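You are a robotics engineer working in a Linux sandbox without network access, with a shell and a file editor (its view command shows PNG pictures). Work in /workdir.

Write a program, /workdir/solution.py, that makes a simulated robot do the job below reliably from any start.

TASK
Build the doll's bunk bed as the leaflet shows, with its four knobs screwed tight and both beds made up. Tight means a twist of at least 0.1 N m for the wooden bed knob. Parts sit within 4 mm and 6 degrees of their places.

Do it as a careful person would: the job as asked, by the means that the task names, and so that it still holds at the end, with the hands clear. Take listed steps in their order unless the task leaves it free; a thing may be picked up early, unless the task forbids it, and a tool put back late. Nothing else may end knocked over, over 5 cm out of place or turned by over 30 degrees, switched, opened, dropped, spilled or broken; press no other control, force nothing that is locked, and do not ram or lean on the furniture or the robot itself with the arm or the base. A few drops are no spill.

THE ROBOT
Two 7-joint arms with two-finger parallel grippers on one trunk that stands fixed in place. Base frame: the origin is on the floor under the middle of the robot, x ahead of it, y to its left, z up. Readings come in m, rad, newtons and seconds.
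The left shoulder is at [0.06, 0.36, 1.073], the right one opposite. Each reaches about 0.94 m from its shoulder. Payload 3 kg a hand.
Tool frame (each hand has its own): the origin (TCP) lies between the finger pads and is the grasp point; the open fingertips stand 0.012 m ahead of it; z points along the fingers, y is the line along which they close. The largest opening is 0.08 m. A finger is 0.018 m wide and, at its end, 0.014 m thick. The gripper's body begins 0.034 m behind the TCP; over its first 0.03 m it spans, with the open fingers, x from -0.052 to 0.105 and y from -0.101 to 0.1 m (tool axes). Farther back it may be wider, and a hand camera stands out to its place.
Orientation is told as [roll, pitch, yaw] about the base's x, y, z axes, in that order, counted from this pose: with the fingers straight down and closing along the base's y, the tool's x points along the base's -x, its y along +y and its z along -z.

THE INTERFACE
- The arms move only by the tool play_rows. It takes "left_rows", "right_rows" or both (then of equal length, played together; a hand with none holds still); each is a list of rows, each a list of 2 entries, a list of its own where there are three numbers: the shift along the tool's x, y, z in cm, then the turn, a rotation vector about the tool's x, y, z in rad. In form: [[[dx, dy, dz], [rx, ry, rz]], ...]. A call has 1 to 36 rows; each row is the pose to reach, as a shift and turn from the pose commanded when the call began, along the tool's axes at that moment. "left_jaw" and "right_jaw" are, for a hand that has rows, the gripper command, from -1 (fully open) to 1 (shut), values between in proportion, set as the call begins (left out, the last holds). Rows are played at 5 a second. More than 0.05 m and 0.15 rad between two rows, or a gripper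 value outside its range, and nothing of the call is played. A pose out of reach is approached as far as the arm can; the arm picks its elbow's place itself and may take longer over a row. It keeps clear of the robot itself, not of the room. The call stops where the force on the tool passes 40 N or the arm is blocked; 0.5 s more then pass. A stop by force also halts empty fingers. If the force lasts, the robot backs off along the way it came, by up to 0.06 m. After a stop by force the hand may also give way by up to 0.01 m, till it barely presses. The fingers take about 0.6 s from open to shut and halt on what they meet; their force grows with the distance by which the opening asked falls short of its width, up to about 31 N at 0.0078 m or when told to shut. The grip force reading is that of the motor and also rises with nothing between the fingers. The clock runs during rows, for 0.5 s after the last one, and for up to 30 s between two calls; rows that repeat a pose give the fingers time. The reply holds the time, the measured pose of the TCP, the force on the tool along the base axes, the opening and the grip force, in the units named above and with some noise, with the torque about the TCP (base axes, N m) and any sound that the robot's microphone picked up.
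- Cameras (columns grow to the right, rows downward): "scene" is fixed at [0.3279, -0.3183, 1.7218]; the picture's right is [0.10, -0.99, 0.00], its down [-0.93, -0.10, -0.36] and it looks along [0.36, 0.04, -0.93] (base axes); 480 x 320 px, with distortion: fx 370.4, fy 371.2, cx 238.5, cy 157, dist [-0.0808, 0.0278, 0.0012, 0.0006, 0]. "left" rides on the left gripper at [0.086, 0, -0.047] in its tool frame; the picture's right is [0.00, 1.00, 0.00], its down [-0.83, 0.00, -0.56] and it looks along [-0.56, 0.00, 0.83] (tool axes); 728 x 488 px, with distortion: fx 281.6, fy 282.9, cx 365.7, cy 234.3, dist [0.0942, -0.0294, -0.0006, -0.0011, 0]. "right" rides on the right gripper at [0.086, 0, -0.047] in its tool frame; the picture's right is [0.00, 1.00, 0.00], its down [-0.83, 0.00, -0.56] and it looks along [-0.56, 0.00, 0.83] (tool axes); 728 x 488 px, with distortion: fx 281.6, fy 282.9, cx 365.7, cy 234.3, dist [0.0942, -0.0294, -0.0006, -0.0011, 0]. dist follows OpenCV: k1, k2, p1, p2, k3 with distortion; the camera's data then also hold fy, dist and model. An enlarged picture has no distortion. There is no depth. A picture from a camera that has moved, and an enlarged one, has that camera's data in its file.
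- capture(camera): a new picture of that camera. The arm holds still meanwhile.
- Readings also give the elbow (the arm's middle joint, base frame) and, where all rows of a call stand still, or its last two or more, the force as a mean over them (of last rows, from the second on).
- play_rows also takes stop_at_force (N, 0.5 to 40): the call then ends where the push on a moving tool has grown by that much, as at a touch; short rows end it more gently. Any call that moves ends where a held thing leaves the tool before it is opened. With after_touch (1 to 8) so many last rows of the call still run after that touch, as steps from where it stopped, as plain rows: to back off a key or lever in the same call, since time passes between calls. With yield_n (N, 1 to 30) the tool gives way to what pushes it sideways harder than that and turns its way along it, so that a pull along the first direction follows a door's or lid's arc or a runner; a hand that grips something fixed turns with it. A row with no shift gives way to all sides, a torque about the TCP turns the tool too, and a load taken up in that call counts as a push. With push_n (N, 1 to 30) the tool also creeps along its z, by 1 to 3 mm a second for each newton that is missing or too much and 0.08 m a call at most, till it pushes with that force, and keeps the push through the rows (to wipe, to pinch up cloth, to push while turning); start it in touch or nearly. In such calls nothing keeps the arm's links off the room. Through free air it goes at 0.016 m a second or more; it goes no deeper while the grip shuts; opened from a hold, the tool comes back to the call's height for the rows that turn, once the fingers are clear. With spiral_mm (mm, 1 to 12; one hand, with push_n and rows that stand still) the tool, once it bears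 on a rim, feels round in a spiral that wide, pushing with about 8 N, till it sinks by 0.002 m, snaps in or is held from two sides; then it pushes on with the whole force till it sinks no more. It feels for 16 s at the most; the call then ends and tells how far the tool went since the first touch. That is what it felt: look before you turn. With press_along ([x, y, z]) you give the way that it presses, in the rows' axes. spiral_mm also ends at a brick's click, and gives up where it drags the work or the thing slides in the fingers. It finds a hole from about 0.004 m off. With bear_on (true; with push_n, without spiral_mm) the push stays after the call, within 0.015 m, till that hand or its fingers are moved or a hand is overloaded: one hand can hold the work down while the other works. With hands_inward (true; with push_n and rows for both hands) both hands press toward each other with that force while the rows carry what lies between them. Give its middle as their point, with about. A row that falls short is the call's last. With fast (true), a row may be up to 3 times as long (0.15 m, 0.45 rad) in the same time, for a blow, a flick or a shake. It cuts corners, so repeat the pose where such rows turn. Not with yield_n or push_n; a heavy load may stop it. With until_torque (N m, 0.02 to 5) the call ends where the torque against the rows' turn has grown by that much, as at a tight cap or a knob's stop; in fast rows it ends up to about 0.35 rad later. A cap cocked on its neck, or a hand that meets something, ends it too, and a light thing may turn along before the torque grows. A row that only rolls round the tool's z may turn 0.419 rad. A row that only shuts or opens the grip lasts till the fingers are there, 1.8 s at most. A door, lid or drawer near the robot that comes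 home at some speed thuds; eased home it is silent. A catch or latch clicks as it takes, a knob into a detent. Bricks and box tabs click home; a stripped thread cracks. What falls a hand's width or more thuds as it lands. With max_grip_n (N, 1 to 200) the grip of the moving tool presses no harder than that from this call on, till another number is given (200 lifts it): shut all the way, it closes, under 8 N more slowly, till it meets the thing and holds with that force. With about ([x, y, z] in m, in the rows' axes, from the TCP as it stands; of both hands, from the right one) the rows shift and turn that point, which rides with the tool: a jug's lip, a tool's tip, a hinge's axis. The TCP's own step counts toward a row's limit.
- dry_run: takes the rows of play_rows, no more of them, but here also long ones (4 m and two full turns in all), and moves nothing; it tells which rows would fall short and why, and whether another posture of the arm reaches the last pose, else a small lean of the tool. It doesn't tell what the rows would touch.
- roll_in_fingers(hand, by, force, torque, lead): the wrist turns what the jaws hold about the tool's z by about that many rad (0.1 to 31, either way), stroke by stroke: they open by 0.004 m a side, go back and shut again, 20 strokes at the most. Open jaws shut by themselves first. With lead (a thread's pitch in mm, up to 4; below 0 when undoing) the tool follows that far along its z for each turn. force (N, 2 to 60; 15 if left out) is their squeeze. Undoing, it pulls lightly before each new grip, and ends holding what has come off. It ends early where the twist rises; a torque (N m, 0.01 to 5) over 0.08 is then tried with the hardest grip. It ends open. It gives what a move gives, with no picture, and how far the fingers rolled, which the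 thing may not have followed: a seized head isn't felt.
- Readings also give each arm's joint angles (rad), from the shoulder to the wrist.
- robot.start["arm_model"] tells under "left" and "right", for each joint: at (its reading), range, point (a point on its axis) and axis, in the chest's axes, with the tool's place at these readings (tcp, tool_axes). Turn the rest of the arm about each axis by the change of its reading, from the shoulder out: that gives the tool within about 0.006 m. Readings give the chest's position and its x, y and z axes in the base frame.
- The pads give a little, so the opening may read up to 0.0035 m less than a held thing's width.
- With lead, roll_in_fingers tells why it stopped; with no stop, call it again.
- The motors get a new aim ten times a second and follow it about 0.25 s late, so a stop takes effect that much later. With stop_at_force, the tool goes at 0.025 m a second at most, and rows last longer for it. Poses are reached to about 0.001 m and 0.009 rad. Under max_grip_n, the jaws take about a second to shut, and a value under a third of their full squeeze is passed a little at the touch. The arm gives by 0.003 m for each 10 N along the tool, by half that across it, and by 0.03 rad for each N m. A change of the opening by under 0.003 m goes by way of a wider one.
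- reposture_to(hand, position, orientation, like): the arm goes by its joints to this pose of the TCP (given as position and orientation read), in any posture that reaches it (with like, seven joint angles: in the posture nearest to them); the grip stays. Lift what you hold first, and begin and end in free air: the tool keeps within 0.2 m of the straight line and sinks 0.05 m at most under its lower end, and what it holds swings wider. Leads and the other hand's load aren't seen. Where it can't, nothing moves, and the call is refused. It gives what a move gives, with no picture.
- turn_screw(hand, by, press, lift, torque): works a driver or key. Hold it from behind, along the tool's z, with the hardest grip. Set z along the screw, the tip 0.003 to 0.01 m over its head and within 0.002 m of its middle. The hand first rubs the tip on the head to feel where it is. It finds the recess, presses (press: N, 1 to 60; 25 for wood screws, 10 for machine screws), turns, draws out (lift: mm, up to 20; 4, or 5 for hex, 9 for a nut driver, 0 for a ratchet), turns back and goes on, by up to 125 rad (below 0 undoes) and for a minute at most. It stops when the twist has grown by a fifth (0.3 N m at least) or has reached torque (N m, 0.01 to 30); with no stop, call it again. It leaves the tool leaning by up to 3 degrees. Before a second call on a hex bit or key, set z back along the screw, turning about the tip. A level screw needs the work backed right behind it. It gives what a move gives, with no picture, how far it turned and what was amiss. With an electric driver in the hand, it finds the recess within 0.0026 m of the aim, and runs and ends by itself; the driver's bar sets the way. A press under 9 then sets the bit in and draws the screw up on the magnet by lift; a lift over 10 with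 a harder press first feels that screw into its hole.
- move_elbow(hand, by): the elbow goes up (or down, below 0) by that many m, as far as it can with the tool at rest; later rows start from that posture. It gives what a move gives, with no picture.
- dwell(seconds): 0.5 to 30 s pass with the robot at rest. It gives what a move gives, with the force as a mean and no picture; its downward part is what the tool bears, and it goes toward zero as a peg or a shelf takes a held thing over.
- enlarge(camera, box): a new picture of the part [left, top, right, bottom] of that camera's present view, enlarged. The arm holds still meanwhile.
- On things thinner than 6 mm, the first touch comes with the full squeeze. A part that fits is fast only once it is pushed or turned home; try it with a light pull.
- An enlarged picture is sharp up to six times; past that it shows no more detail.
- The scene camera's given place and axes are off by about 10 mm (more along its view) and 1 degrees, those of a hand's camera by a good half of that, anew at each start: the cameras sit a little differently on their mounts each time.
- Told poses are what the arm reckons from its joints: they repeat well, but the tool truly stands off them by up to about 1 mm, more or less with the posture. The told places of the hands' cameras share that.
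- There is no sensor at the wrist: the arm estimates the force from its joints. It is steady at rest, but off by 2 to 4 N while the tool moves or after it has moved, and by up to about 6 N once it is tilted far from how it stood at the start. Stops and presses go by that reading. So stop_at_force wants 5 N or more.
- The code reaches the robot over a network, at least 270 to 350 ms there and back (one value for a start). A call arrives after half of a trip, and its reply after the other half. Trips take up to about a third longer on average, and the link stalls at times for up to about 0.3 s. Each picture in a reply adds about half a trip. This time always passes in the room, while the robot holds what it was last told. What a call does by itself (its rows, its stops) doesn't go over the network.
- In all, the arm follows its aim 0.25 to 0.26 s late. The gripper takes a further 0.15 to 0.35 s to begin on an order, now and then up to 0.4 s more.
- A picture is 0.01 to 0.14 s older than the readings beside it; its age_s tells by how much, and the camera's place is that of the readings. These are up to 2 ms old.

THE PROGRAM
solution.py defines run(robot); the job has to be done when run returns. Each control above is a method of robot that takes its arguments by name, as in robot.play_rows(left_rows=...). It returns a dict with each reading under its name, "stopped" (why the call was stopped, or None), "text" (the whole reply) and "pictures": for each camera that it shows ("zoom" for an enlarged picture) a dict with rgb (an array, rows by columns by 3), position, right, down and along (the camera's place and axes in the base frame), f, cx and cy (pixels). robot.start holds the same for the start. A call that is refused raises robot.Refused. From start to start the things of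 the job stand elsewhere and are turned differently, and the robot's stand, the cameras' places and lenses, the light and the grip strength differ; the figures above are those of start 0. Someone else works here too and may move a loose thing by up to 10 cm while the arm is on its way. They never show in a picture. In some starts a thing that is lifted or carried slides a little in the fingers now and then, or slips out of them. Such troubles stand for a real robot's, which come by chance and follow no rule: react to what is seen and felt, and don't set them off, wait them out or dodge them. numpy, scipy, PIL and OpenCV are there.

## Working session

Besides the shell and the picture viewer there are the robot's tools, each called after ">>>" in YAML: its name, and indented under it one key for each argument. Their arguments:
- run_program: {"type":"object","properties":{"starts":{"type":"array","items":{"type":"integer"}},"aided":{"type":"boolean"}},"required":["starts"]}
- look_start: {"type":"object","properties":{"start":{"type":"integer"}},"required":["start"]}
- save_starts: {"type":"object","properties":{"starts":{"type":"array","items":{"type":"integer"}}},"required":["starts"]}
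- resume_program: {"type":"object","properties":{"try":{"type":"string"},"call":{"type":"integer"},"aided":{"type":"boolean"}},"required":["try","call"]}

Start 0 reads:
t: 0.0
left_position: [0.4825, 0.05, 1.0408]
left_orientation: [0.002, 0.002, -0.002]
left_ft_force: [0.0, 0.0, 0.0]
left_torque: [0.0, 0.0, 0.0]
left_gripper_width: 0.08
left_finger_force: 0.1
left_joint angles: [0.552, -0.037, 0.082, 2.194, 0.003, 0.986, 0.63]
left_elbow: [0.1171, 0.3168, 1.3919]
right_position: [0.426, -0.3511, 1.017]
right_orientation: [0.0, 0.0, 0.0]
right_ft_force: [0.0, 0.0, 0.0]
right_torque: [0.0, 0.0, 0.0]
right_gripper_width: 0.08
right_finger_force: 0.1
right_joint angles: [-0.031, -0.497, 0.056, 2.716, 0.033, 0.922, -0.002]
right_elbow: [-0.0178, -0.353, 1.3902]
chest position: [0.0, 0.0, 1.0731]
chest axes: [[1.0, 0.0, 0.0], [0.0, 1.0, 0.0], [0.0, 0.0, 1.0]]
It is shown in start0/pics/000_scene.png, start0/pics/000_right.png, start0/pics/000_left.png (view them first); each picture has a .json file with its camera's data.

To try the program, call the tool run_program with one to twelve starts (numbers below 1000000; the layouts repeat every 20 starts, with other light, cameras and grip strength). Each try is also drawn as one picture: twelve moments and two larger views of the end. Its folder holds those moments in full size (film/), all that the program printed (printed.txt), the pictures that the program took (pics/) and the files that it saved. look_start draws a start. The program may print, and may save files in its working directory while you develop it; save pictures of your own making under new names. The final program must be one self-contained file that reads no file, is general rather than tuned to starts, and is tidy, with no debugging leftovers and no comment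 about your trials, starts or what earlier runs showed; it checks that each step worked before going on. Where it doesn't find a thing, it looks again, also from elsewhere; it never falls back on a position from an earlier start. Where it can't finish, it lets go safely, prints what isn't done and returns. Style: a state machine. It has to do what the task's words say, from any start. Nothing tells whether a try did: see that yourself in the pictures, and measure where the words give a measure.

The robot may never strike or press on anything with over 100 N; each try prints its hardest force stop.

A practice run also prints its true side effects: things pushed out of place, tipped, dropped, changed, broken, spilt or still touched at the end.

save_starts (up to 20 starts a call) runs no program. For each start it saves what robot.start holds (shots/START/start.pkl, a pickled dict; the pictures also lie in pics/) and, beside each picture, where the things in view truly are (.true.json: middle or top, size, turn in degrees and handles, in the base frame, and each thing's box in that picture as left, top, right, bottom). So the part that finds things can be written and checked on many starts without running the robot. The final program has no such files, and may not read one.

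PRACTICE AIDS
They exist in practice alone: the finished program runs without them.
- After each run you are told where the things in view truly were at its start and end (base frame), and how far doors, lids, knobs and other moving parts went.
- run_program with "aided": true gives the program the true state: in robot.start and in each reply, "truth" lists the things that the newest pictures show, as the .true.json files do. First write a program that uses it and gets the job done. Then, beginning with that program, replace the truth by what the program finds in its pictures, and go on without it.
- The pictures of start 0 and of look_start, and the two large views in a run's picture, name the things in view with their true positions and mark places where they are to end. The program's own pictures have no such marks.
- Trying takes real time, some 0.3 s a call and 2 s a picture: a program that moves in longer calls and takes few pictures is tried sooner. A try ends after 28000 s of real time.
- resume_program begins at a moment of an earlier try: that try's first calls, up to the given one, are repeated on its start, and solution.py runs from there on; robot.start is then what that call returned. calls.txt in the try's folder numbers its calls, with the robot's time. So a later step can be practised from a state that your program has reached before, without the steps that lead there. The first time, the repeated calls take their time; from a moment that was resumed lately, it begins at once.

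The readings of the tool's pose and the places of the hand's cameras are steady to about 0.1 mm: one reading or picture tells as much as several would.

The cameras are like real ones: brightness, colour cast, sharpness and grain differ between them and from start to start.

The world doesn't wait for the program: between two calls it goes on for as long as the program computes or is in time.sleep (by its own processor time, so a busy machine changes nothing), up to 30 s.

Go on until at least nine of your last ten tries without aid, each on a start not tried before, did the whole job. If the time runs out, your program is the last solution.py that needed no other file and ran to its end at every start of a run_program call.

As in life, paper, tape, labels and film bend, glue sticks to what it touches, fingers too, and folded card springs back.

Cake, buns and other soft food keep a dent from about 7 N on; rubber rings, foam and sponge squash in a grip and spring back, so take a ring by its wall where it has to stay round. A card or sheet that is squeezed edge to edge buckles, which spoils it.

```bash
cd /workdir; ls -laR . | head -50; cat start0/pics/*.json; nproc; free -g; python3 -V
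```

```text
.:
total 16
drwxr-xr-x  4 agent agent 4096 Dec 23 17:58 .
drwxr-xr-x 22 root  root  4096 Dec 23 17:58 ..
drwxr-xr-x  2 agent agent 4096 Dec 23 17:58 pics
drwxr-xr-x  3 agent agent 4096 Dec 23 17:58 start0

./pics:
total 8
drwxr-xr-x 2 agent agent 4096 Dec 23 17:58 .
drwxr-xr-x 4 agent agent 4096 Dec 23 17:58 ..

./start0:
total 12
drwxr-xr-x 3 agent agent 4096 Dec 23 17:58 .
drwxr-xr-x 4 agent agent 4096 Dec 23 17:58 ..
drwxr-xr-x 2 agent agent 4096 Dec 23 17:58 pics

./start0/pics:
total 1288
drwxr-xr-x 2 agent agent   4096 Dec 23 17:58 .
drwxr-xr-x 3 agent agent   4096 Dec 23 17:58 ..
-rw-r--r-- 1 agent agent    270 Jan  1  1970 000_left.json
-rw-r--r-- 1 agent agent 523632 Jan  1  1970 000_left.png
-rw-r--r-- 1 agent agent    274 Jan  1  1970 000_right.json
-rw-r--r-- 1 agent agent 510116 Jan  1  1970 000_right.png
-rw-r--r-- 1 agent agent    277 Jan  1  1970 000_scene.json
-rw-r--r-- 1 agent agent 260141 Jan  1  1970 000_scene.png
{"position": [0.397, 0.0501, 1.0892], "right": [0.0006, 1.0, 0.0003], "down": [0.8279, -0.0006, 0.561], "along": [0.561, -0.0, -0.8279], "f": 281.6, "cx": 365.7, "cy": 234.3, "fy": 282.9, "dist": [0.0942, -0.0294, -0.0006, -0.0011, 0], "model": "radial", "age_s": 0.096}{"position": [0.34, -0.3515, 1.0644], "right": [-0.0004, 1.0, -0.0014], "down": [0.8264, 0.0011, 0.563], "along": [0.563, -0.0009, -0.8264], "f": 281.6, "cx": 365.7, "cy": 234.3, "fy": 282.9, "dist": [0.0942, -0.0294, -0.0006, -0.0011, 0], "model": "radial", "age_s": 0.106}{"position": [0.3279, -0.3183, 1.7218], "right": [0.1031, -0.9947, 0.0], "down": [-0.9276, -0.0962, -0.3611], "along": [0.3592, 0.0372, -0.9325], "f": 370.4, "cx": 238.5, "cy": 157.0, "fy": 371.2, "dist": [-0.0808, 0.0278, 0.0012, 0.0006, 0], "model": "radial", "age_s": 0.101}2
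               total        used        free      shared  buff/cache   available
Mem:               3           0           3           0           0           3
Swap:              0           0           0
Python 3.13.15
```

View /workdir/start0/pics/000_scene.png

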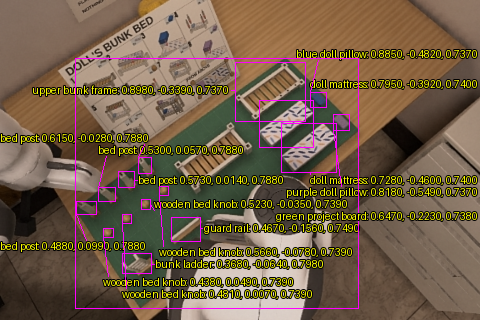

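View /workdir/start0/pics/000_right.png

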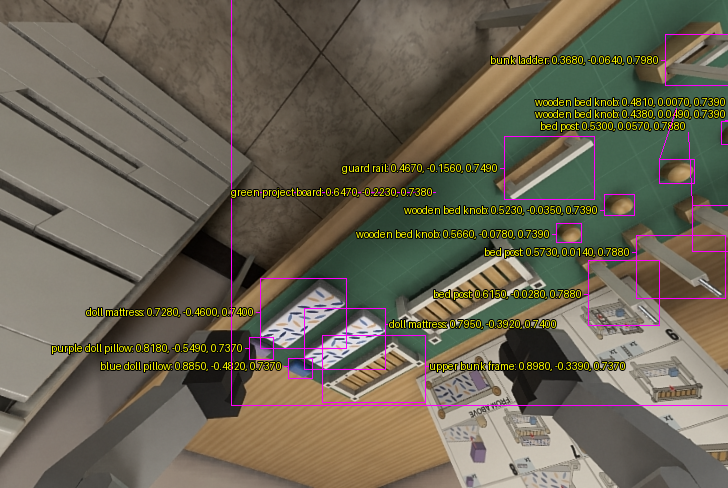

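View /workdir/start0/pics/000_left.png

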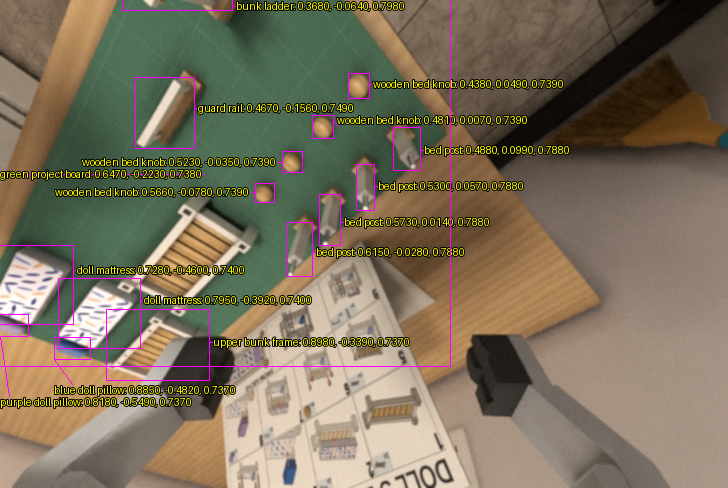

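>>> save_starts:
  starts: [0,1,2,3,4,5,6,7,8,9,10,11,12,13,14,15,16,17,18,19]

```text
shots/0: start.pkl, pics/000_scene.true.json, pics/000_right.true.json, pics/000_left.true.json
shots/1: start.pkl, pics/000_scene.true.json, pics/000_right.true.json, pics/000_left.true.json
shots/2: start.pkl, pics/000_scene.true.json, pics/000_right.true.json, pics/000_left.true.json
shots/3: start.pkl, pics/000_scene.true.json, pics/000_right.true.json, pics/000_left.true.json
shots/4: start.pkl, pics/000_scene.true.json, pics/000_right.true.json, pics/000_left.true.json
shots/5: start.pkl, pics/000_scene.true.json, pics/000_right.true.json, pics/000_left.true.json
shots/6: start.pkl, pics/000_scene.true.json, pics/000_right.true.json, pics/000_left.true.json
shots/7: start.pkl, pics/000_scene.true.json, pics/000_right.true.json, pics/000_left.true.json
shots/8: start.pkl, pics/000_scene.true.json, pics/000_right.true.json, pics/000_left.true.json
shots/9: start.pkl, pics/000_scene.true.json, pics/000_right.true.json, pics/000_left.true.json
shots/10: start.pkl, pics/000_scene.true.json, pics/000_right.true.json, pics/000_left.true.json
shots/11: start.pkl, pics/000_scene.true.json, pics/000_right.true.json, pics/000_left.true.json
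shots/12: start.pkl, pics/000_scene.true.json, pics/000_right.true.json, pics/000_left.true.json
shots/13: start.pkl, pics/000_scene.true.json, pics/000_right.true.json, pics/000_left.true.json
shots/14: start.pkl, pics/000_scene.true.json, pics/000_right.true.json, pics/000_left.true.json
shots/15: start.pkl, pics/000_scene.true.json, pics/000_right.true.json, pics/000_left.true.json
shots/16: start.pkl, pics/000_scene.true.json, pics/000_right.true.json, pics/000_left.true.json
shots/17: start.pkl, pics/000_scene.true.json, pics/000_right.true.json, pics/000_left.true.json
shots/18: start.pkl, pics/000_scene.true.json, pics/000_right.true.json, pics/000_left.true.json
shots/19: start.pkl, pics/000_scene.true.json, pics/000_right.true.json, pics/000_left.true.json
```

>>> look_start:
  start: 1

```text
t: 0.0
left_position: [0.4096, 0.0327, 1.0891]
left_orientation: [0.002, 0.0, 0.002]
left_ft_force: [0.0, 0.0, 0.0]
left_torque: [0.0, 0.0, 0.0]
left_gripper_width: 0.0802
left_finger_force: 0.1
left_joint angles: [0.614, -0.22, 0.131, 2.265, 0.031, 1.096, 0.728]
left_elbow: [0.0631, 0.3451, 1.3991]
right_position: [0.5452, -0.3951, 1.0389]
right_orientation: [0.0, 0.0, 0.0]
right_ft_force: [0.0, 0.0, 0.0]
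right_torque: [0.0, 0.0, 0.0]
right_gripper_width: 0.0802
right_finger_force: 0.0
right_joint angles: [-0.082, -0.143, 0.01, 2.323, 0.002, 0.962, -0.073]
right_elbow: [0.096, -0.3619, 1.398]
chest position: [0.0, -0.0002, 1.0729]
chest axes: [[1.0, -0.0002, 0.0], [0.0002, 1.0, 0.0], [0.0, 0.0, 1.0]]
pictures: runs/002_start1/pics/000_scene.png, runs/002_start1/pics/000_right.png, runs/002_start1/pics/000_left.png
```

```bash
cd /workdir; ls -R shots/0 runs; cat shots/0/pics/000_scene.true.json; python3 -c "
import pickle
d=pickle.load(open('shots/0/start.pkl','rb'))
for k,v in d.items():
    if k=='pictures':
        for c,p in v.items(): print(c,{a:(b.shape if a=='rgb' else b) for a,b in p.items()})
    else: print(k,v)
"
```

```text
runs:
002_start1

runs/002_start1:
pics

runs/002_start1/pics:
000_left.json
000_left.png
000_right.json
000_right.png
000_scene.json
000_scene.png

shots/0:
pics
start.pkl

shots/0/pics:
000_left.json
000_left.png
000_left.true.json
000_right.json
000_right.png
000_right.true.json
000_scene.json
000_scene.png
000_scene.true.json
{"time_s": 0.0, "things": [{"name": "upper bunk frame", "centre": [0.898, -0.339, 0.737], "size": [0.194, 0.092, 0.016], "yaw": -45.0, "tilt": 0, "foot_top_z": [0.729, 0.745], "box": [235, 62, 305, 121]}, {"name": "bed post", "centre": [0.488, 0.099, 0.788], "size": [0.014, 0.014, 0.114], "yaw": -45.0, "tilt": 0, "foot_top_z": [0.731, 0.845], "box": [76, 201, 96, 214]}, {"name": "bed post", "centre": [0.53, 0.057, 0.788], "size": [0.014, 0.014, 0.114], "yaw": -45.0, "tilt": 0, "foot_top_z": [0.731, 0.845], "box": [98, 187, 115, 201]}, {"name": "bed post", "centre": [0.573, 0.014, 0.788], "size": [0.014, 0.014, 0.114], "yaw": -45.0, "tilt": 0, "foot_top_z": [0.731, 0.845], "box": [118, 171, 134, 187]}, {"name": "bed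 post", "centre": [0.615, -0.028, 0.788], "size": [0.014, 0.014, 0.114], "yaw": -45.0, "tilt": 0, "foot_top_z": [0.731, 0.845], "box": [138, 157, 151, 173]}, {"name": "doll mattress", "centre": [0.795, -0.392, 0.74], "size": [0.158, 0.056, 0.022], "yaw": -45.0, "tilt": 0, "foot_top_z": [0.729, 0.751], "box": [259, 100, 313, 147]}, {"name": "blue doll pillow", "centre": [0.885, -0.482, 0.737], "size": [0.028, 0.044, 0.016], "yaw": -45.0, "tilt": 0, "foot_top_z": [0.729, 0.745], "box": [310, 92, 326, 107]}, {"name": "doll mattress", "centre": [0.728, -0.46, 0.74], "size": [0.158, 0.056, 0.022], "yaw": -45.0, "tilt": 0, "foot_top_z": [0.729, 0.751], "box": [281, 123, 336, 172]}, {"name": "purple doll pillow", "centre": [0.818, -0.549, 0.737], "size": [0.028, 0.044, 0.016], "yaw": -45.0, "tilt": 0, "foot_top_z": [0.729, 0.745], "box": [333, 114, 349, 130]}, {"name": "guard rail", "centre": [0.467, -0.156, 0.749], "size": [0.086, 0.007, 0.037], "yaw": -45.0, "tilt": 0, "foot_top_z": [0.731, 0.768], "box": [171, 217, 200, 241]}, {"name": "bunk ladder", "centre": [0.368, -0.064, 0.798], "size": [0.036, 0.016, 0.137], "yaw": -45.0, "tilt": 0, "foot_top_z": [0.729, 0.866], "box": [122, 253, 151, 273]}, {"name": "wooden bed knob", "centre": [0.438, 0.049, 0.739], "size": [0.022, 0.022, 0.02], "yaw": -45.0, "tilt": 0, "foot_top_z": [0.729, 0.749], "box": [103, 228, 113, 237]}, {"name": "wooden bed knob", "centre": [0.481, 0.007, 0.739], "size": [0.022, 0.022, 0.02], "yaw": -45.0, "tilt": 0, "foot_top_z": [0.729, 0.749], "box": [122, 214, 131, 223]}, {"name": "wooden bed knob", "centre": [0.523, -0.035, 0.739], "size": [0.022, 0.022, 0.02], "yaw": -45.0, "tilt": 0, "foot_top_z": [0.729, 0.749], "box": [141, 199, 150, 209]}, {"name": "wooden bed knob", "centre": [0.566, -0.078, 0.739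], "size": [0.022, 0.022, 0.02], "yaw": -45.0, "tilt": 0, "foot_top_z": [0.729, 0.749], "box": [159, 186, 168, 195]}, {"name": "green project board", "centre": [0.647, -0.223, 0.738], "size": [0.76, 0.32, 0.037], "yaw": -45.0, "tilt": 0, "foot_top_z": [0.72, 0.757], "box": [75, 58, 358, 308]}]}stopped None
text t: 0.0
left_position: [0.4825, 0.05, 1.0408]
left_orientation: [0.002, 0.002, -0.002]
left_ft_force: [0.0, 0.0, 0.0]
left_torque: [0.0, 0.0, 0.0]
left_gripper_width: 0.08
left_finger_force: 0.1
left_joint angles: [0.552, -0.037, 0.082, 2.194, 0.003, 0.986, 0.63]
left_elbow: [0.1171, 0.3168, 1.3919]
right_position: [0.426, -0.3511, 1.017]
right_orientation: [0.0, 0.0, 0.0]
right_ft_force: [0.0, 0.0, 0.0]
right_torque: [0.0, 0.0, 0.0]
right_gripper_width: 0.08
right_finger_force: 0.1
right_joint angles: [-0.031, -0.497, 0.056, 2.716, 0.033, 0.922, -0.002]
right_elbow: [-0.0178, -0.353, 1.3902]
chest position: [0.0, 0.0, 1.0731]
chest axes: [[1.0, 0.0, 0.0], [0.0, 1.0, 0.0], [0.0, 0.0, 1.0]]
t 0.0
left_position [0.4825, 0.05, 1.0408]
left_orientation [0.002, 0.002, -0.002]
left_ft_force [0.0, 0.0, 0.0]
left_torque [0.0, 0.0, 0.0]
left_gripper_width 0.08
left_finger_force 0.1
left_joint angles [0.552, -0.037, 0.082, 2.194, 0.003, 0.986, 0.63]
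left_elbow [0.1171, 0.3168, 1.3919]
right_position [0.426, -0.3511, 1.017]
right_orientation [0.0, 0.0, 0.0]
right_ft_force [0.0, 0.0, 0.0]
right_torque [0.0, 0.0, 0.0]
right_gripper_width 0.08
right_finger_force 0.1
right_joint angles [-0.031, -0.497, 0.056, 2.716, 0.033, 0.922, -0.002]
right_elbow [-0.0178, -0.353, 1.3902]
chest position [0.0, 0.0, 1.0731]
chest axes [[1.0, 0.0, 0.0], [0.0, 1.0, 0.0], [0.0, 0.0, 1.0]]
scene {'position': array([ 0.3279, -0.3183,  1.7218]), 'right': array([ 0.1031, -0.9947,  0.    ]), 'down': array([-0.9276, -0.0962, -0.3611]), 'along': array([ 0.3592,  0.0372, -0.9325]), 'f': 370.4, 'cx': 238.5, 'cy': 157.0, 'fy': 371.2, 'dist': array([-0.0808,  0.0278,  0.0012,  0.0006,  0.    ]), 'model': 'radial', 'age_s': 0.101, 'rgb': (320, 480, 3)}
right {'position': array([ 0.34  , -0.3515,  1.0644]), 'right': array([-4.0e-04,  1.0e+00, -1.4e-03]), 'down': array([0.8264, 0.0011, 0.563 ]), 'along': array([ 0.563 , -0.0009, -0.8264]), 'f': 281.6, 'cx': 365.7, 'cy': 234.3, 'fy': 282.9, 'dist': array([ 0.0942, -0.0294, -0.0006, -0.0011,  0.    ]), 'model': 'radial', 'age_s': 0.106, 'rgb': (488, 728, 3)}
left {'position': array([0.397 , 0.0501, 1.0892]), 'right': array([6.e-04, 1.e+00, 3.e-04]), 'down': array([ 8.279e-01, -6.000e-04,  5.610e-01]), 'along': array([ 0.561 , -0.    , -0.8279]), 'f': 281.6, 'cx': 365.7, 'cy': 234.3, 'fy': 282.9, 'dist': array([ 0.0942, -0.0294, -0.0006, -0.0011,  0.    ]), 'model': 'radial', 'age_s': 0.096, 'rgb': (488, 728, 3)}
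arm_model {'left': {'at': [0.55083, -0.03665, 0.08168, 2.19405, 0.00349, 0.98646, 0.62989], 'range': [[-2.86234, 2.86234], [-1.72788, 1.72788], [-2.86234, 2.86234], [0.10472, 3.03687], [-2.86234, 2.86234], [-0.57596, 3.12414], [-3.64774, 2.07694]], 'point': [[0.06, 0.36, 0.0], [0.06, 0.36, 0.0], [0.0501, 0.3661, 0.3158], [0.1166, 0.3173, 0.3188], [0.4116, 0.1016, 0.1749], [0.4116, 0.1016, 0.1749], [0.4825, 0.0499, 0.0677]], 'axis': [[0.0, 0.0, -1.0], [0.5235, 0.852, 0.0], [0.0313, -0.0192, -0.9993], [0.5912, 0.8065, 0.003], [-0.6726, 0.491, 0.5536], [0.5897, 0.8076, 0.0002], [0.0019, -0.0015, 1.0]], 'slides': [False, False, False, False, False, False, False], 'tcp': [0.4823, 0.05, -0.0323], 'tool_axes': [[-1.0, 0.0009, 0.0019], [0.0009, 1.0, 0.0015], [-0.0019, 0.0015, -1.0]]}, 'right': {'at': [-0.03089, -0.49707, 0.05568, 2.71556, 0.03316, 0.92223, -0.00209], 'range': [[-2.86234, 2.86234], [-1.72788, 1.72788], [-2.86234, 2.86234], [0.10472, 3.03687], [-2.86234, 2.86234], [-0.57596, 3.12414], [-3.64774, 2.07694]], 'point': [[0.06, -0.36, 0.0], [0.06, -0.36, 0.0], [-0.0906, -0.3554, 0.2778], [-0.0181, -0.353, 0.317], [0.3378, -0.3509, 0.151], [0.3378, -0.3509, 0.151], [0.4259, -0.3511, 0.044]], 'axis': [[0.0, 0.0, 1.0], [0.0308, 0.9995, 0.0], [-0.4766, 0.0147, 0.879], [-0.0182, 0.9995, -0.0266], [0.7973, -0.0015, -0.6036], [0.0019, 1.0, -0.0001], [0.0006, -0.0001, -1.0]], 'slides': [False, False, False, False, False, False, False], 'tcp': [0.426, -0.3511, -0.056], 'tool_axes': [[-1.0, -0.0002, -0.0006], [-0.0002, 1.0, -0.0001], [0.0006, -0.0001, -1.0]]}}
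```

```bash
cd /workdir; python3 -c "
from PIL import Image
import pickle
for k in range(2):
  W=Image.new('RGB',(480*4,320*3))
  for i in range(10):
    d=pickle.load(open(f'shots/{i+10*k}/start.pkl','rb'))
    W.paste(Image.fromarray(d['pictures']['scene']['rgb']),(480*(i%4),320*(i//4)))
  W.save(f'pics/all{k}.png')
"
```

```text
(no output)
```

View /workdir/pics/all0.png

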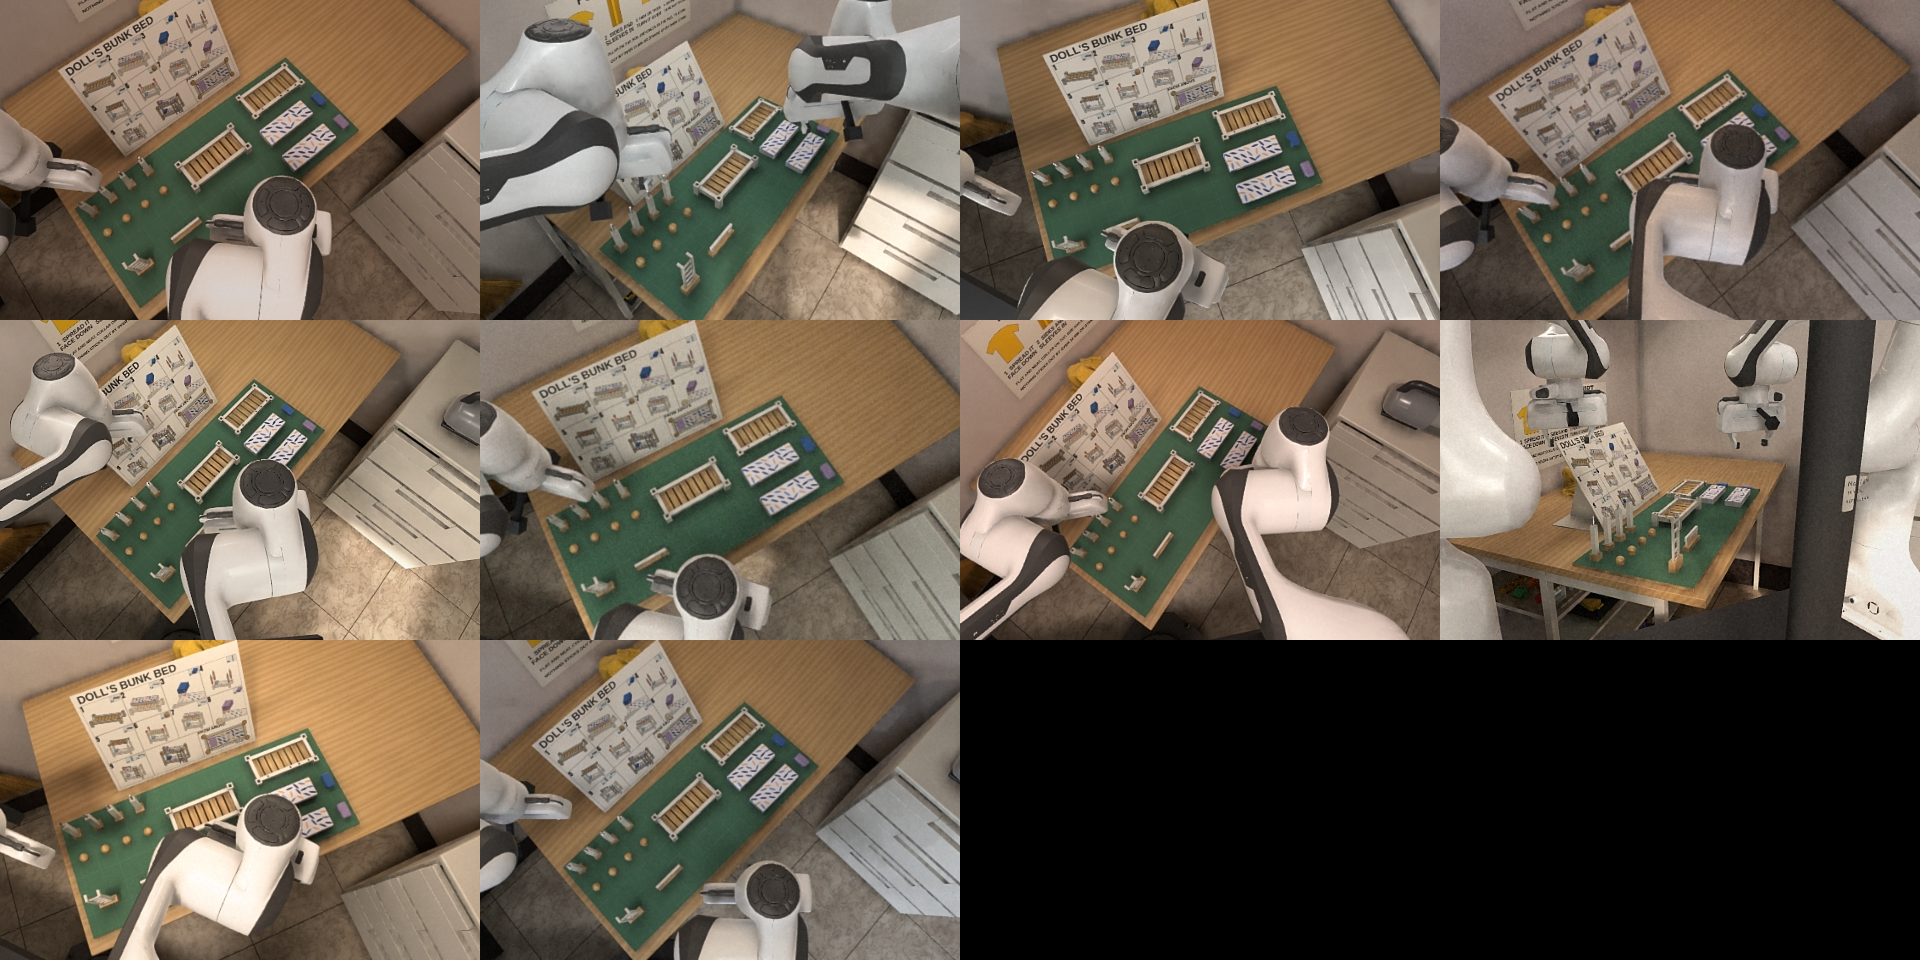

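View /workdir/pics/all1.png

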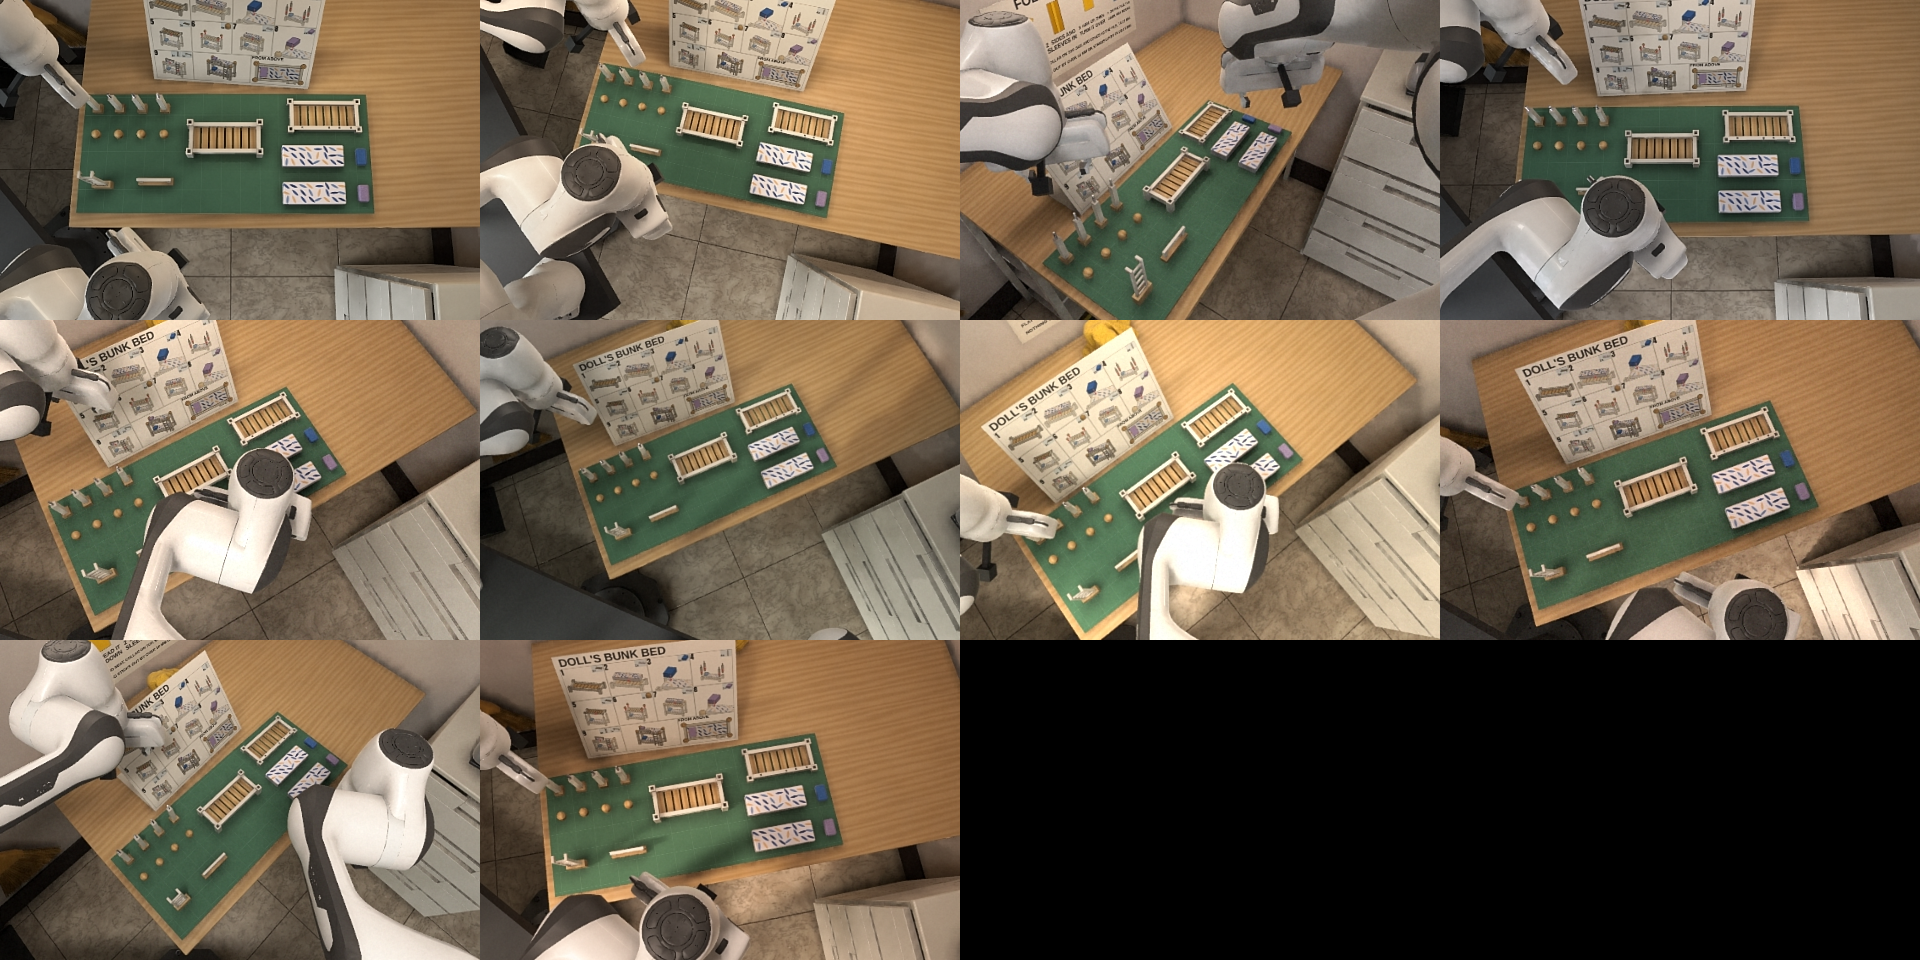

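```bash
cd /workdir; cat > tab.py <<'E'
import json,pickle,numpy as np
np.set_printoptions(precision=3,suppress=True,linewidth=200)
for s in range(20):
    T={}
    for c in ['scene','left','right']:
        for t in json.load(open(f'shots/{s}/pics/000_{c}.true.json'))['things']:
            T[(t['name'],tuple(t['centre']))]=t
    d=pickle.load(open(f'shots/{s}/start.pkl','rb'))
    b=[t for t in T.values() if 'board' in t['name']][0]
    a=np.radians(b['yaw']);R=np.array([[np.cos(a),np.sin(a),0],[-np.sin(a),np.cos(a),0],[0,0,1]])
    print(s,b['centre'],b['yaw'],b['foot_top_z'],'L',d['left_position'],d['left_orientation'],'R',d['right_position'],d['right_orientation'],'chest',d['chest position'],'cam',d['pictures']['scene']['position'], d['pictures']['left']['f'],d['pictures']['left']['rgb'].shape,d['pictures']['right']['f'])
    if s in (0,1,2,10,11):
      for t in sorted(T.values(),key=lambda t:t['name']):
        print('    ',t['name'],R@(np.array(t['centre'])-b['centre']),round(t['yaw']-b['yaw'],1),t['size'],t['foot_top_z'], {k:v for k,v in t.items() if k not in('name','centre','size','yaw','tilt','foot_top_z','box')})
E
python3 tab.py
```

```text
0 [0.647, -0.223, 0.738] -45.0 [0.72, 0.757] L [0.4825, 0.05, 1.0408] [0.002, 0.002, -0.002] R [0.426, -0.3511, 1.017] [0.0, 0.0, 0.0] chest [0.0, 0.0, 1.0731] cam [ 0.328 -0.318  1.722] 281.6 (488, 728, 3) 281.6
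     bed post [-0.34   0.115  0.05 ] 0.0 [0.014, 0.014, 0.114] [0.731, 0.845] {}
     bed post [-0.281  0.115  0.05 ] 0.0 [0.014, 0.014, 0.114] [0.731, 0.845] {}
     bed post [-0.22   0.115  0.05 ] 0.0 [0.014, 0.014, 0.114] [0.731, 0.845] {}
     bed post [-0.161  0.115  0.05 ] 0.0 [0.014, 0.014, 0.114] [0.731, 0.845] {}
     blue doll pillow [ 0.351 -0.015 -0.001] 0.0 [0.028, 0.044, 0.016] [0.729, 0.745] {}
     bunk ladder [-0.31  -0.085  0.06 ] 0.0 [0.036, 0.016, 0.137] [0.729, 0.866] {}
     doll mattress [ 0.224 -0.015  0.002] 0.0 [0.158, 0.056, 0.022] [0.729, 0.751] {}
     doll mattress [ 0.225 -0.11   0.002] 0.0 [0.158, 0.056, 0.022] [0.729, 0.751] {}
     green project board [0. 0. 0.] 0.0 [0.76, 0.32, 0.037] [0.72, 0.757] {}
     guard rail [-0.175 -0.08   0.011] 0.0 [0.086, 0.007, 0.037] [0.731, 0.768] {}
     purple doll pillow [ 0.351 -0.11  -0.001] 0.0 [0.028, 0.044, 0.016] [0.729, 0.745] {}
     upper bunk frame [ 0.26   0.095 -0.001] 0.0 [0.194, 0.092, 0.016] [0.729, 0.745] {}
     wooden bed knob [-0.34   0.045  0.001] 0.0 [0.022, 0.022, 0.02] [0.729, 0.749] {}
     wooden bed knob [-0.28   0.045  0.001] 0.0 [0.022, 0.022, 0.02] [0.729, 0.749] {}
     wooden bed knob [-0.221  0.045  0.001] 0.0 [0.022, 0.022, 0.02] [0.729, 0.749] {}
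     wooden bed knob [-0.16   0.045  0.001] 0.0 [0.022, 0.022, 0.02] [0.729, 0.749] {}Traceback (most recent call last):
  File "/workdir/tab.py", line 9, in <module>
    b=[t for t in T.values() if 'board' in t['name']][0]
      ~~~~~~~~~~~~~~~~~~~~~~~~~~~~~~~~~~~~~~~~~~~~~~~^^^
IndexError: list index out of range
```

```bash
cd /workdir; cat > tab.py <<'E'
import json,pickle,numpy as np
np.set_printoptions(precision=3,suppress=True,linewidth=200)
for s in range(20):
    T={}
    for c in ['scene','left','right']:
        for t in json.load(open(f'shots/{s}/pics/000_{c}.true.json'))['things']:
            T[(t['name'],tuple(t['centre']))]=t
    d=pickle.load(open(f'shots/{s}/start.pkl','rb'))
    b=[t for t in T.values() if 'upper' in t['name']][0]
    a=np.radians(b['yaw']);R=np.array([[np.cos(a),np.sin(a),0],[-np.sin(a),np.cos(a),0],[0,0,1]])
    c=np.array(b['centre'])-R.T@[.26,.095,0]
    bb=[t for t in T.values() if 'board' in t['name']]
    print(s,c,b['yaw'],bb and (bb[0]['centre'],bb[0]['yaw']),'L',d['left_position'],'R',d['right_position'],'cam',d['pictures']['scene']['position'], d['pictures']['left']['f'],d['pictures']['left']['rgb'].shape,d['pictures']['right']['f'])
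    if s in (1,2,10,11):
      for t in sorted(T.values(),key=lambda t:t['name']):
        print('    ',t['name'],R@(np.array(t['centre'])-c),round(t['yaw']-b['yaw'],1),t['size'],t['foot_top_z'], {k:v for k,v in t.items() if k not in('name','centre','size','yaw','tilt','foot_top_z','box')})
E
python3 tab.py
```

```text
0 [ 0.647 -0.222  0.737] -45.0 ([0.647, -0.223, 0.738], -45.0) L [0.4825, 0.05, 1.0408] R [0.426, -0.3511, 1.017] cam [ 0.328 -0.318  1.722] 281.6 (488, 728, 3) 281.6
1 [ 0.647 -0.223  0.737] -45.0 [] L [0.4096, 0.0327, 1.0891] R [0.5452, -0.3951, 1.0389] cam [ 0.052 -0.093  1.547] 281.6 (488, 728, 3) 281.6
     bed post [-0.34   0.116  0.051] 0.0 [0.014, 0.014, 0.114] [0.731, 0.845] {}
     bed post [-0.28   0.115  0.051] 0.0 [0.014, 0.014, 0.114] [0.731, 0.845] {}
     bed post [-0.22   0.116  0.051] 0.0 [0.014, 0.014, 0.114] [0.731, 0.845] {}
     bed post [-0.161  0.116  0.051] 0.0 [0.014, 0.014, 0.114] [0.731, 0.845] {}
     blue doll pillow [ 0.351 -0.015  0.   ] 0.0 [0.028, 0.044, 0.016] [0.729, 0.745] {}
     bunk ladder [-0.31  -0.085  0.061] 0.0 [0.036, 0.016, 0.137] [0.729, 0.866] {}
     doll mattress [ 0.225 -0.015  0.003] 0.0 [0.158, 0.056, 0.022] [0.729, 0.751] {}
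     doll mattress [ 0.225 -0.11   0.003] 0.0 [0.158, 0.056, 0.022] [0.729, 0.751] {}
     guard rail [-0.175 -0.08   0.012] 0.0 [0.086, 0.007, 0.037] [0.731, 0.768] {}
     lower bunk frame [-0.     0.03   0.012] 0.0 [0.194, 0.092, 0.04] [0.729, 0.769] {}
     purple doll pillow [ 0.352 -0.11   0.   ] 0.0 [0.028, 0.044, 0.016] [0.729, 0.745] {}
     upper bunk frame [0.26  0.095 0.   ] 0.0 [0.194, 0.092, 0.016] [0.729, 0.745] {}
     wooden bed knob [-0.34   0.045  0.002] 0.0 [0.022, 0.022, 0.02] [0.729, 0.749] {}
     wooden bed knob [-0.28   0.046  0.002] 0.0 [0.022, 0.022, 0.02] [0.729, 0.749] {}
     wooden bed knob [-0.221  0.046  0.002] 0.0 [0.022, 0.022, 0.02] [0.729, 0.749] {}
     wooden bed knob [-0.16   0.046  0.002] 0.0 [0.022, 0.022, 0.02] [0.729, 0.749] {}
2 [ 0.647 -0.222  0.737] -45.0 [] L [0.4079, 0.0452, 1.0715] R [0.4347, -0.3332, 1.0827] cam [ 0.45  -0.382  1.75 ] 281.6 (488, 728, 3) 281.6
     bed post [-0.34   0.115  0.051] 0.0 [0.014, 0.014, 0.114] [0.731, 0.845] {}
     bed post [-0.28   0.115  0.051] 0.0 [0.014, 0.014, 0.114] [0.731, 0.845] {}
     bed post [-0.219  0.115  0.051] 0.0 [0.014, 0.014, 0.114] [0.731, 0.845] {}
     bed post [-0.16   0.115  0.051] 0.0 [0.014, 0.014, 0.114] [0.731, 0.845] {}
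     blue doll pillow [ 0.352 -0.015  0.   ] 0.0 [0.028, 0.044, 0.016] [0.729, 0.745] {}
     bunk ladder [-0.309 -0.085  0.061] 0.0 [0.036, 0.016, 0.137] [0.729, 0.866] {}
     doll mattress [ 0.225 -0.015  0.003] 0.0 [0.158, 0.056, 0.022] [0.729, 0.751] {}
     doll mattress [ 0.225 -0.111  0.003] 0.0 [0.158, 0.056, 0.022] [0.729, 0.751] {}
     guard rail [-0.174 -0.08   0.012] 0.0 [0.086, 0.007, 0.037] [0.731, 0.768] {}
     lower bunk frame [0.    0.029 0.012] 0.0 [0.194, 0.092, 0.04] [0.729, 0.769] {}
     purple doll pillow [ 0.352 -0.11   0.   ] 0.0 [0.028, 0.044, 0.016] [0.729, 0.745] {}
     upper bunk frame [0.26  0.095 0.   ] 0.0 [0.194, 0.092, 0.016] [0.729, 0.745] {}
     wooden bed knob [-0.34   0.044  0.002] 0.0 [0.022, 0.022, 0.02] [0.729, 0.749] {}
     wooden bed knob [-0.28   0.045  0.002] 0.0 [0.022, 0.022, 0.02] [0.729, 0.749] {}
     wooden bed knob [-0.22   0.045  0.002] 0.0 [0.022, 0.022, 0.02] [0.729, 0.749] {}
     wooden bed knob [-0.159  0.045  0.002] 0.0 [0.022, 0.022, 0.02] [0.729, 0.749] {}
3 [ 0.647 -0.222  0.737] -45.0 [] L [0.483, 0.047, 0.9858] R [0.5145, -0.3678, 1.0019] cam [ 0.312 -0.332  1.717] 281.6 (488, 728, 3) 281.6
4 [ 0.647 -0.223  0.737] -45.0 [] L [0.6803, 0.0208, 0.9929] R [0.431, -0.3075, 1.0475] cam [ 0.301 -0.256  1.713] 281.6 (488, 728, 3) 281.6
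5 [ 0.647 -0.222  0.737] -45.0 [] L [0.5223, 0.021, 1.0218] R [0.4065, -0.3343, 1.0055] cam [ 0.376 -0.358  1.736] 281.6 (488, 728, 3) 281.6
6 [ 0.647 -0.222  0.737] -45.0 [] L [0.5342, 0.0271, 1.0198] R [0.5088, -0.4182, 1.0773] cam [ 0.337 -0.237  1.727] 281.6 (488, 728, 3) 281.6
7 [ 0.647 -0.223  0.737] -45.0 ([0.647, -0.223, 0.738], -45.0) L [0.6161, 0.124, 1.0124] R [0.4802, -0.3394, 0.9899] cam [-0.422  0.265  1.207] 281.6 (488, 728, 3) 281.6
8 [ 0.647 -0.223  0.737] -45.0 [] L [0.4081, 0.0442, 1.0535] R [0.5575, -0.3814, 1.0113] cam [ 0.417 -0.382  1.741] 281.6 (488, 728, 3) 281.6
9 [ 0.647 -0.222  0.737] -45.0 [] L [0.582, 0.1105, 1.0067] R [0.4172, -0.3674, 1.0085] cam [ 0.415 -0.292  1.746] 281.6 (488, 728, 3) 281.6
10 [ 0.647 -0.222  0.737] -45.0 [] L [0.4804, 0.0673, 1.0021] R [0.3751, -0.3625, 1.0131] cam [ 0.502 -0.422  1.75 ] 281.6 (488, 728, 3) 281.6
     bed post [-0.34   0.115  0.051] 0.0 [0.014, 0.014, 0.114] [0.731, 0.845] {}
     bed post [-0.28   0.115  0.051] 0.0 [0.014, 0.014, 0.114] [0.731, 0.845] {}
     bed post [-0.219  0.115  0.051] 0.0 [0.014, 0.014, 0.114] [0.731, 0.845] {}
     bed post [-0.16   0.115  0.051] 0.0 [0.014, 0.014, 0.114] [0.731, 0.845] {}
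     blue doll pillow [ 0.352 -0.015  0.   ] 0.0 [0.028, 0.044, 0.016] [0.729, 0.745] {}
     bunk ladder [-0.309 -0.085  0.061] 0.0 [0.036, 0.016, 0.137] [0.729, 0.866] {}
     doll mattress [ 0.225 -0.015  0.003] 0.0 [0.158, 0.056, 0.022] [0.729, 0.751] {}
     doll mattress [ 0.225 -0.111  0.003] 0.0 [0.158, 0.056, 0.022] [0.729, 0.751] {}
     guard rail [-0.174 -0.08   0.012] 0.0 [0.086, 0.007, 0.037] [0.731, 0.768] {}
     lower bunk frame [0.    0.029 0.012] 0.0 [0.194, 0.092, 0.04] [0.729, 0.769] {}
     purple doll pillow [ 0.352 -0.11   0.   ] 0.0 [0.028, 0.044, 0.016] [0.729, 0.745] {}
     upper bunk frame [0.26  0.095 0.   ] 0.0 [0.194, 0.092, 0.016] [0.729, 0.745] {}
     wooden bed knob [-0.34   0.044  0.002] 0.0 [0.022, 0.022, 0.02] [0.729, 0.749] {}
     wooden bed knob [-0.28   0.045  0.002] 0.0 [0.022, 0.022, 0.02] [0.729, 0.749] {}
     wooden bed knob [-0.22   0.045  0.002] 0.0 [0.022, 0.022, 0.02] [0.729, 0.749] {}
     wooden bed knob [-0.159  0.045  0.002] 0.0 [0.022, 0.022, 0.02] [0.729, 0.749] {}
11 [ 0.647 -0.223  0.737] -45.0 [] L [0.5751, 0.0195, 1.0264] R [0.4476, -0.3058, 1.06] cam [ 0.559 -0.434  1.753] 281.6 (488, 728, 3) 281.6
     bed post [-0.34   0.116  0.051] 0.0 [0.014, 0.014, 0.114] [0.731, 0.845] {}
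     bed post [-0.28   0.115  0.051] 0.0 [0.014, 0.014, 0.114] [0.731, 0.845] {}
     bed post [-0.22   0.116  0.051] 0.0 [0.014, 0.014, 0.114] [0.731, 0.845] {}
     bed post [-0.161  0.116  0.051] 0.0 [0.014, 0.014, 0.114] [0.731, 0.845] {}
     blue doll pillow [ 0.351 -0.015  0.   ] 0.0 [0.028, 0.044, 0.016] [0.729, 0.745] {}
     bunk ladder [-0.31  -0.085  0.061] 0.0 [0.036, 0.016, 0.137] [0.729, 0.866] {}
     doll mattress [ 0.225 -0.015  0.003] 0.0 [0.158, 0.056, 0.022] [0.729, 0.751] {}
     doll mattress [ 0.225 -0.11   0.003] 0.0 [0.158, 0.056, 0.022] [0.729, 0.751] {}
     guard rail [-0.175 -0.08   0.012] 0.0 [0.086, 0.007, 0.037] [0.731, 0.768] {}
     lower bunk frame [-0.     0.03   0.012] 0.0 [0.194, 0.092, 0.04] [0.729, 0.769] {}
     purple doll pillow [ 0.352 -0.11   0.   ] 0.0 [0.028, 0.044, 0.016] [0.729, 0.745] {}
     upper bunk frame [0.26  0.095 0.   ] 0.0 [0.194, 0.092, 0.016] [0.729, 0.745] {}
     wooden bed knob [-0.34   0.045  0.002] 0.0 [0.022, 0.022, 0.02] [0.729, 0.749] {}
     wooden bed knob [-0.28   0.046  0.002] 0.0 [0.022, 0.022, 0.02] [0.729, 0.749] {}
     wooden bed knob [-0.221  0.046  0.002] 0.0 [0.022, 0.022, 0.02] [0.729, 0.749] {}
     wooden bed knob [-0.16   0.046  0.002] 0.0 [0.022, 0.022, 0.02] [0.729, 0.749] {}
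12 [ 0.647 -0.223  0.737] -45.0 [] L [0.4833, 0.0414, 1.0295] R [0.5673, -0.3793, 1.0636] cam [ 0.002 -0.099  1.499] 281.6 (488, 728, 3) 281.6
13 [ 0.647 -0.222  0.737] -45.0 [] L [0.5826, 0.0242, 1.0562] R [0.4835, -0.3545, 1.0386] cam [ 0.488 -0.447  1.742] 281.6 (488, 728, 3) 281.6
14 [ 0.647 -0.223  0.737] -45.0 [] L [0.6647, 0.0196, 1.0543] R [0.535, -0.3773, 1.0108] cam [ 0.377 -0.365  1.737] 281.6 (488, 728, 3) 281.6
15 [ 0.647 -0.223  0.737] -45.0 [] L [0.5704, 0.1002, 1.0551] R [0.2754, -0.7209, 1.0041] cam [ 0.352 -0.395  1.846] 281.6 (488, 728, 3) 281.6
16 [ 0.647 -0.223  0.737] -45.0 [] L [0.4834, 0.0394, 1.007] R [0.5457, -0.3732, 0.9878] cam [ 0.405 -0.329  1.75 ] 281.6 (488, 728, 3) 281.6
17 [ 0.647 -0.222  0.737] -45.0 ([0.647, -0.223, 0.738], -45.0) L [0.4806, 0.0661, 1.0105] R [0.4827, -0.4589, 1.0235] cam [ 0.482 -0.383  1.759] 281.6 (488, 728, 3) 281.6
18 [ 0.647 -0.222  0.737] -45.0 [] L [0.6549, 0.0271, 1.0743] R [0.482, -0.4295, 1.0709] cam [ 0.267 -0.206  1.696] 281.6 (488, 728, 3) 281.6
19 [ 0.647 -0.222  0.737] -45.0 [] L [0.4793, 0.0745, 1.0115] R [0.4529, -0.3857, 1.072] cam [ 0.505 -0.394  1.757] 281.6 (488, 728, 3) 281.6
```

```bash
cd /workdir; mkdir -p dev; cat > dev/base.py <<'E'
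import numpy as np, cv2, pickle
from scipy.spatial.transform import Rotation as Rot
np.set_printoptions(precision=4,suppress=True,linewidth=200)
R0=np.diag([-1.,1,-1])
def rpy2R(o): return Rot.from_euler('xyz',o).as_matrix()@R0
def R2rpy(R): return Rot.from_matrix(R@R0).as_euler('xyz')
def rz(a): return Rot.from_euler('z',a).as_matrix()
BC=np.array([0.647,-0.2225,0.]); BR=rz(-np.pi/4)
def B(u,v,z): return BC+BR@np.array([u,v,z])
class H:
    def __init__(s,robot):
        s.r=robot; s.last=robot.start; s.n=0
    def pose(s,h): return np.array(s.last[h+'_position']),rpy2R(s.last[h+'_orientation'])
    def call(s,name,**k):
        r=getattr(s.r,name)(**k)
        if 'left_position' in r: s.last=r
        return r
    def move(s,h,p,R,step=0.04,astep=0.13,**k):
        p0,Ra=s.pose(h)
        d=Ra.T@(np.array(p)-p0); w=Rot.from_matrix(Ra.T@R).as_rotvec()
        n=int(max(1,np.ceil(np.linalg.norm(d)/step),np.ceil(np.linalg.norm(w)/astep)))
        rows=[[list(d*100*(i+1)/n),list(w*(i+1)/n)] for i in range(n)]
        r=s.call('play_rows',**{h+'_rows':rows[:36]},**k)
        if r['stopped']: print('stopped',r['stopped'])
        if n>36 and not r['stopped']: return s.move(h,p,R,step,astep,**k)
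        p1,R1=s.pose(h)
        print('move',h,'err',p1-p,Rot.from_matrix(R1@R.T).as_rotvec(),'q',r[h+'_joint angles'])
        return r
    def save(s,r,name):
        for c,p in r['pictures'].items():
            cv2.imwrite(f'{name}.png',p['rgb'][:,:,::-1])
            pickle.dump({'pic':p,'read':{k:v for k,v in r.items() if k!='pictures'}},open(f'{name}.pkl','wb'))
    def cap(s,cam,name):
        r=s.call('capture',camera=cam); s.save(r,name); return r['pictures'][cam]
    def zoom(s,cam,box,name):
        r=s.call('enlarge',camera=cam,box=[int(x) for x in box]); s.save(r,name); return r['pictures']['zoom']
CAMP=np.array([0.086,0,-0.047]); CA=np.array([-0.562,0,0.827])
def look(target,dist,az,el):
    """tool pose whose camera looks at target from dist, heading az, looking down by el"""
    tilt=(np.pi/2-el)-np.arctan2(0.562,0.827)
    R=rz(az)@Rot.from_euler('y',-tilt).as_matrix()@R0
    c=np.array(target)-dist*(R@CA)
    return c-R@CAMP,R
E
cat > dev/e1.py <<'E'
def run(robot):
    h=H(robot)
    p,R=look(B(0,0.24,0.86),0.36,np.radians(45),np.radians(40))
    print(p)
    h.move('right',[0.35,-0.55,1.05],R0)
    h.move('left',[0.4,0.25,1.1],R0)
    r=h.move('right',p,R)
    print(r['text'], r['pictures'].keys())
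    h.cap('right','leaf')
    for i,b in enumerate([[150,100,380,254],[350,100,580,254],[150,220,380,374],[350,220,580,374]]):
        z=h.zoom('right',b,f'leaf{i}')
    print({k:(v if k!='rgb' else v.shape) for k,v in z.items()})
    print(h.last['text'])
E
cat dev/base.py dev/e1.py > solution.py
```

```text
(no output)
```

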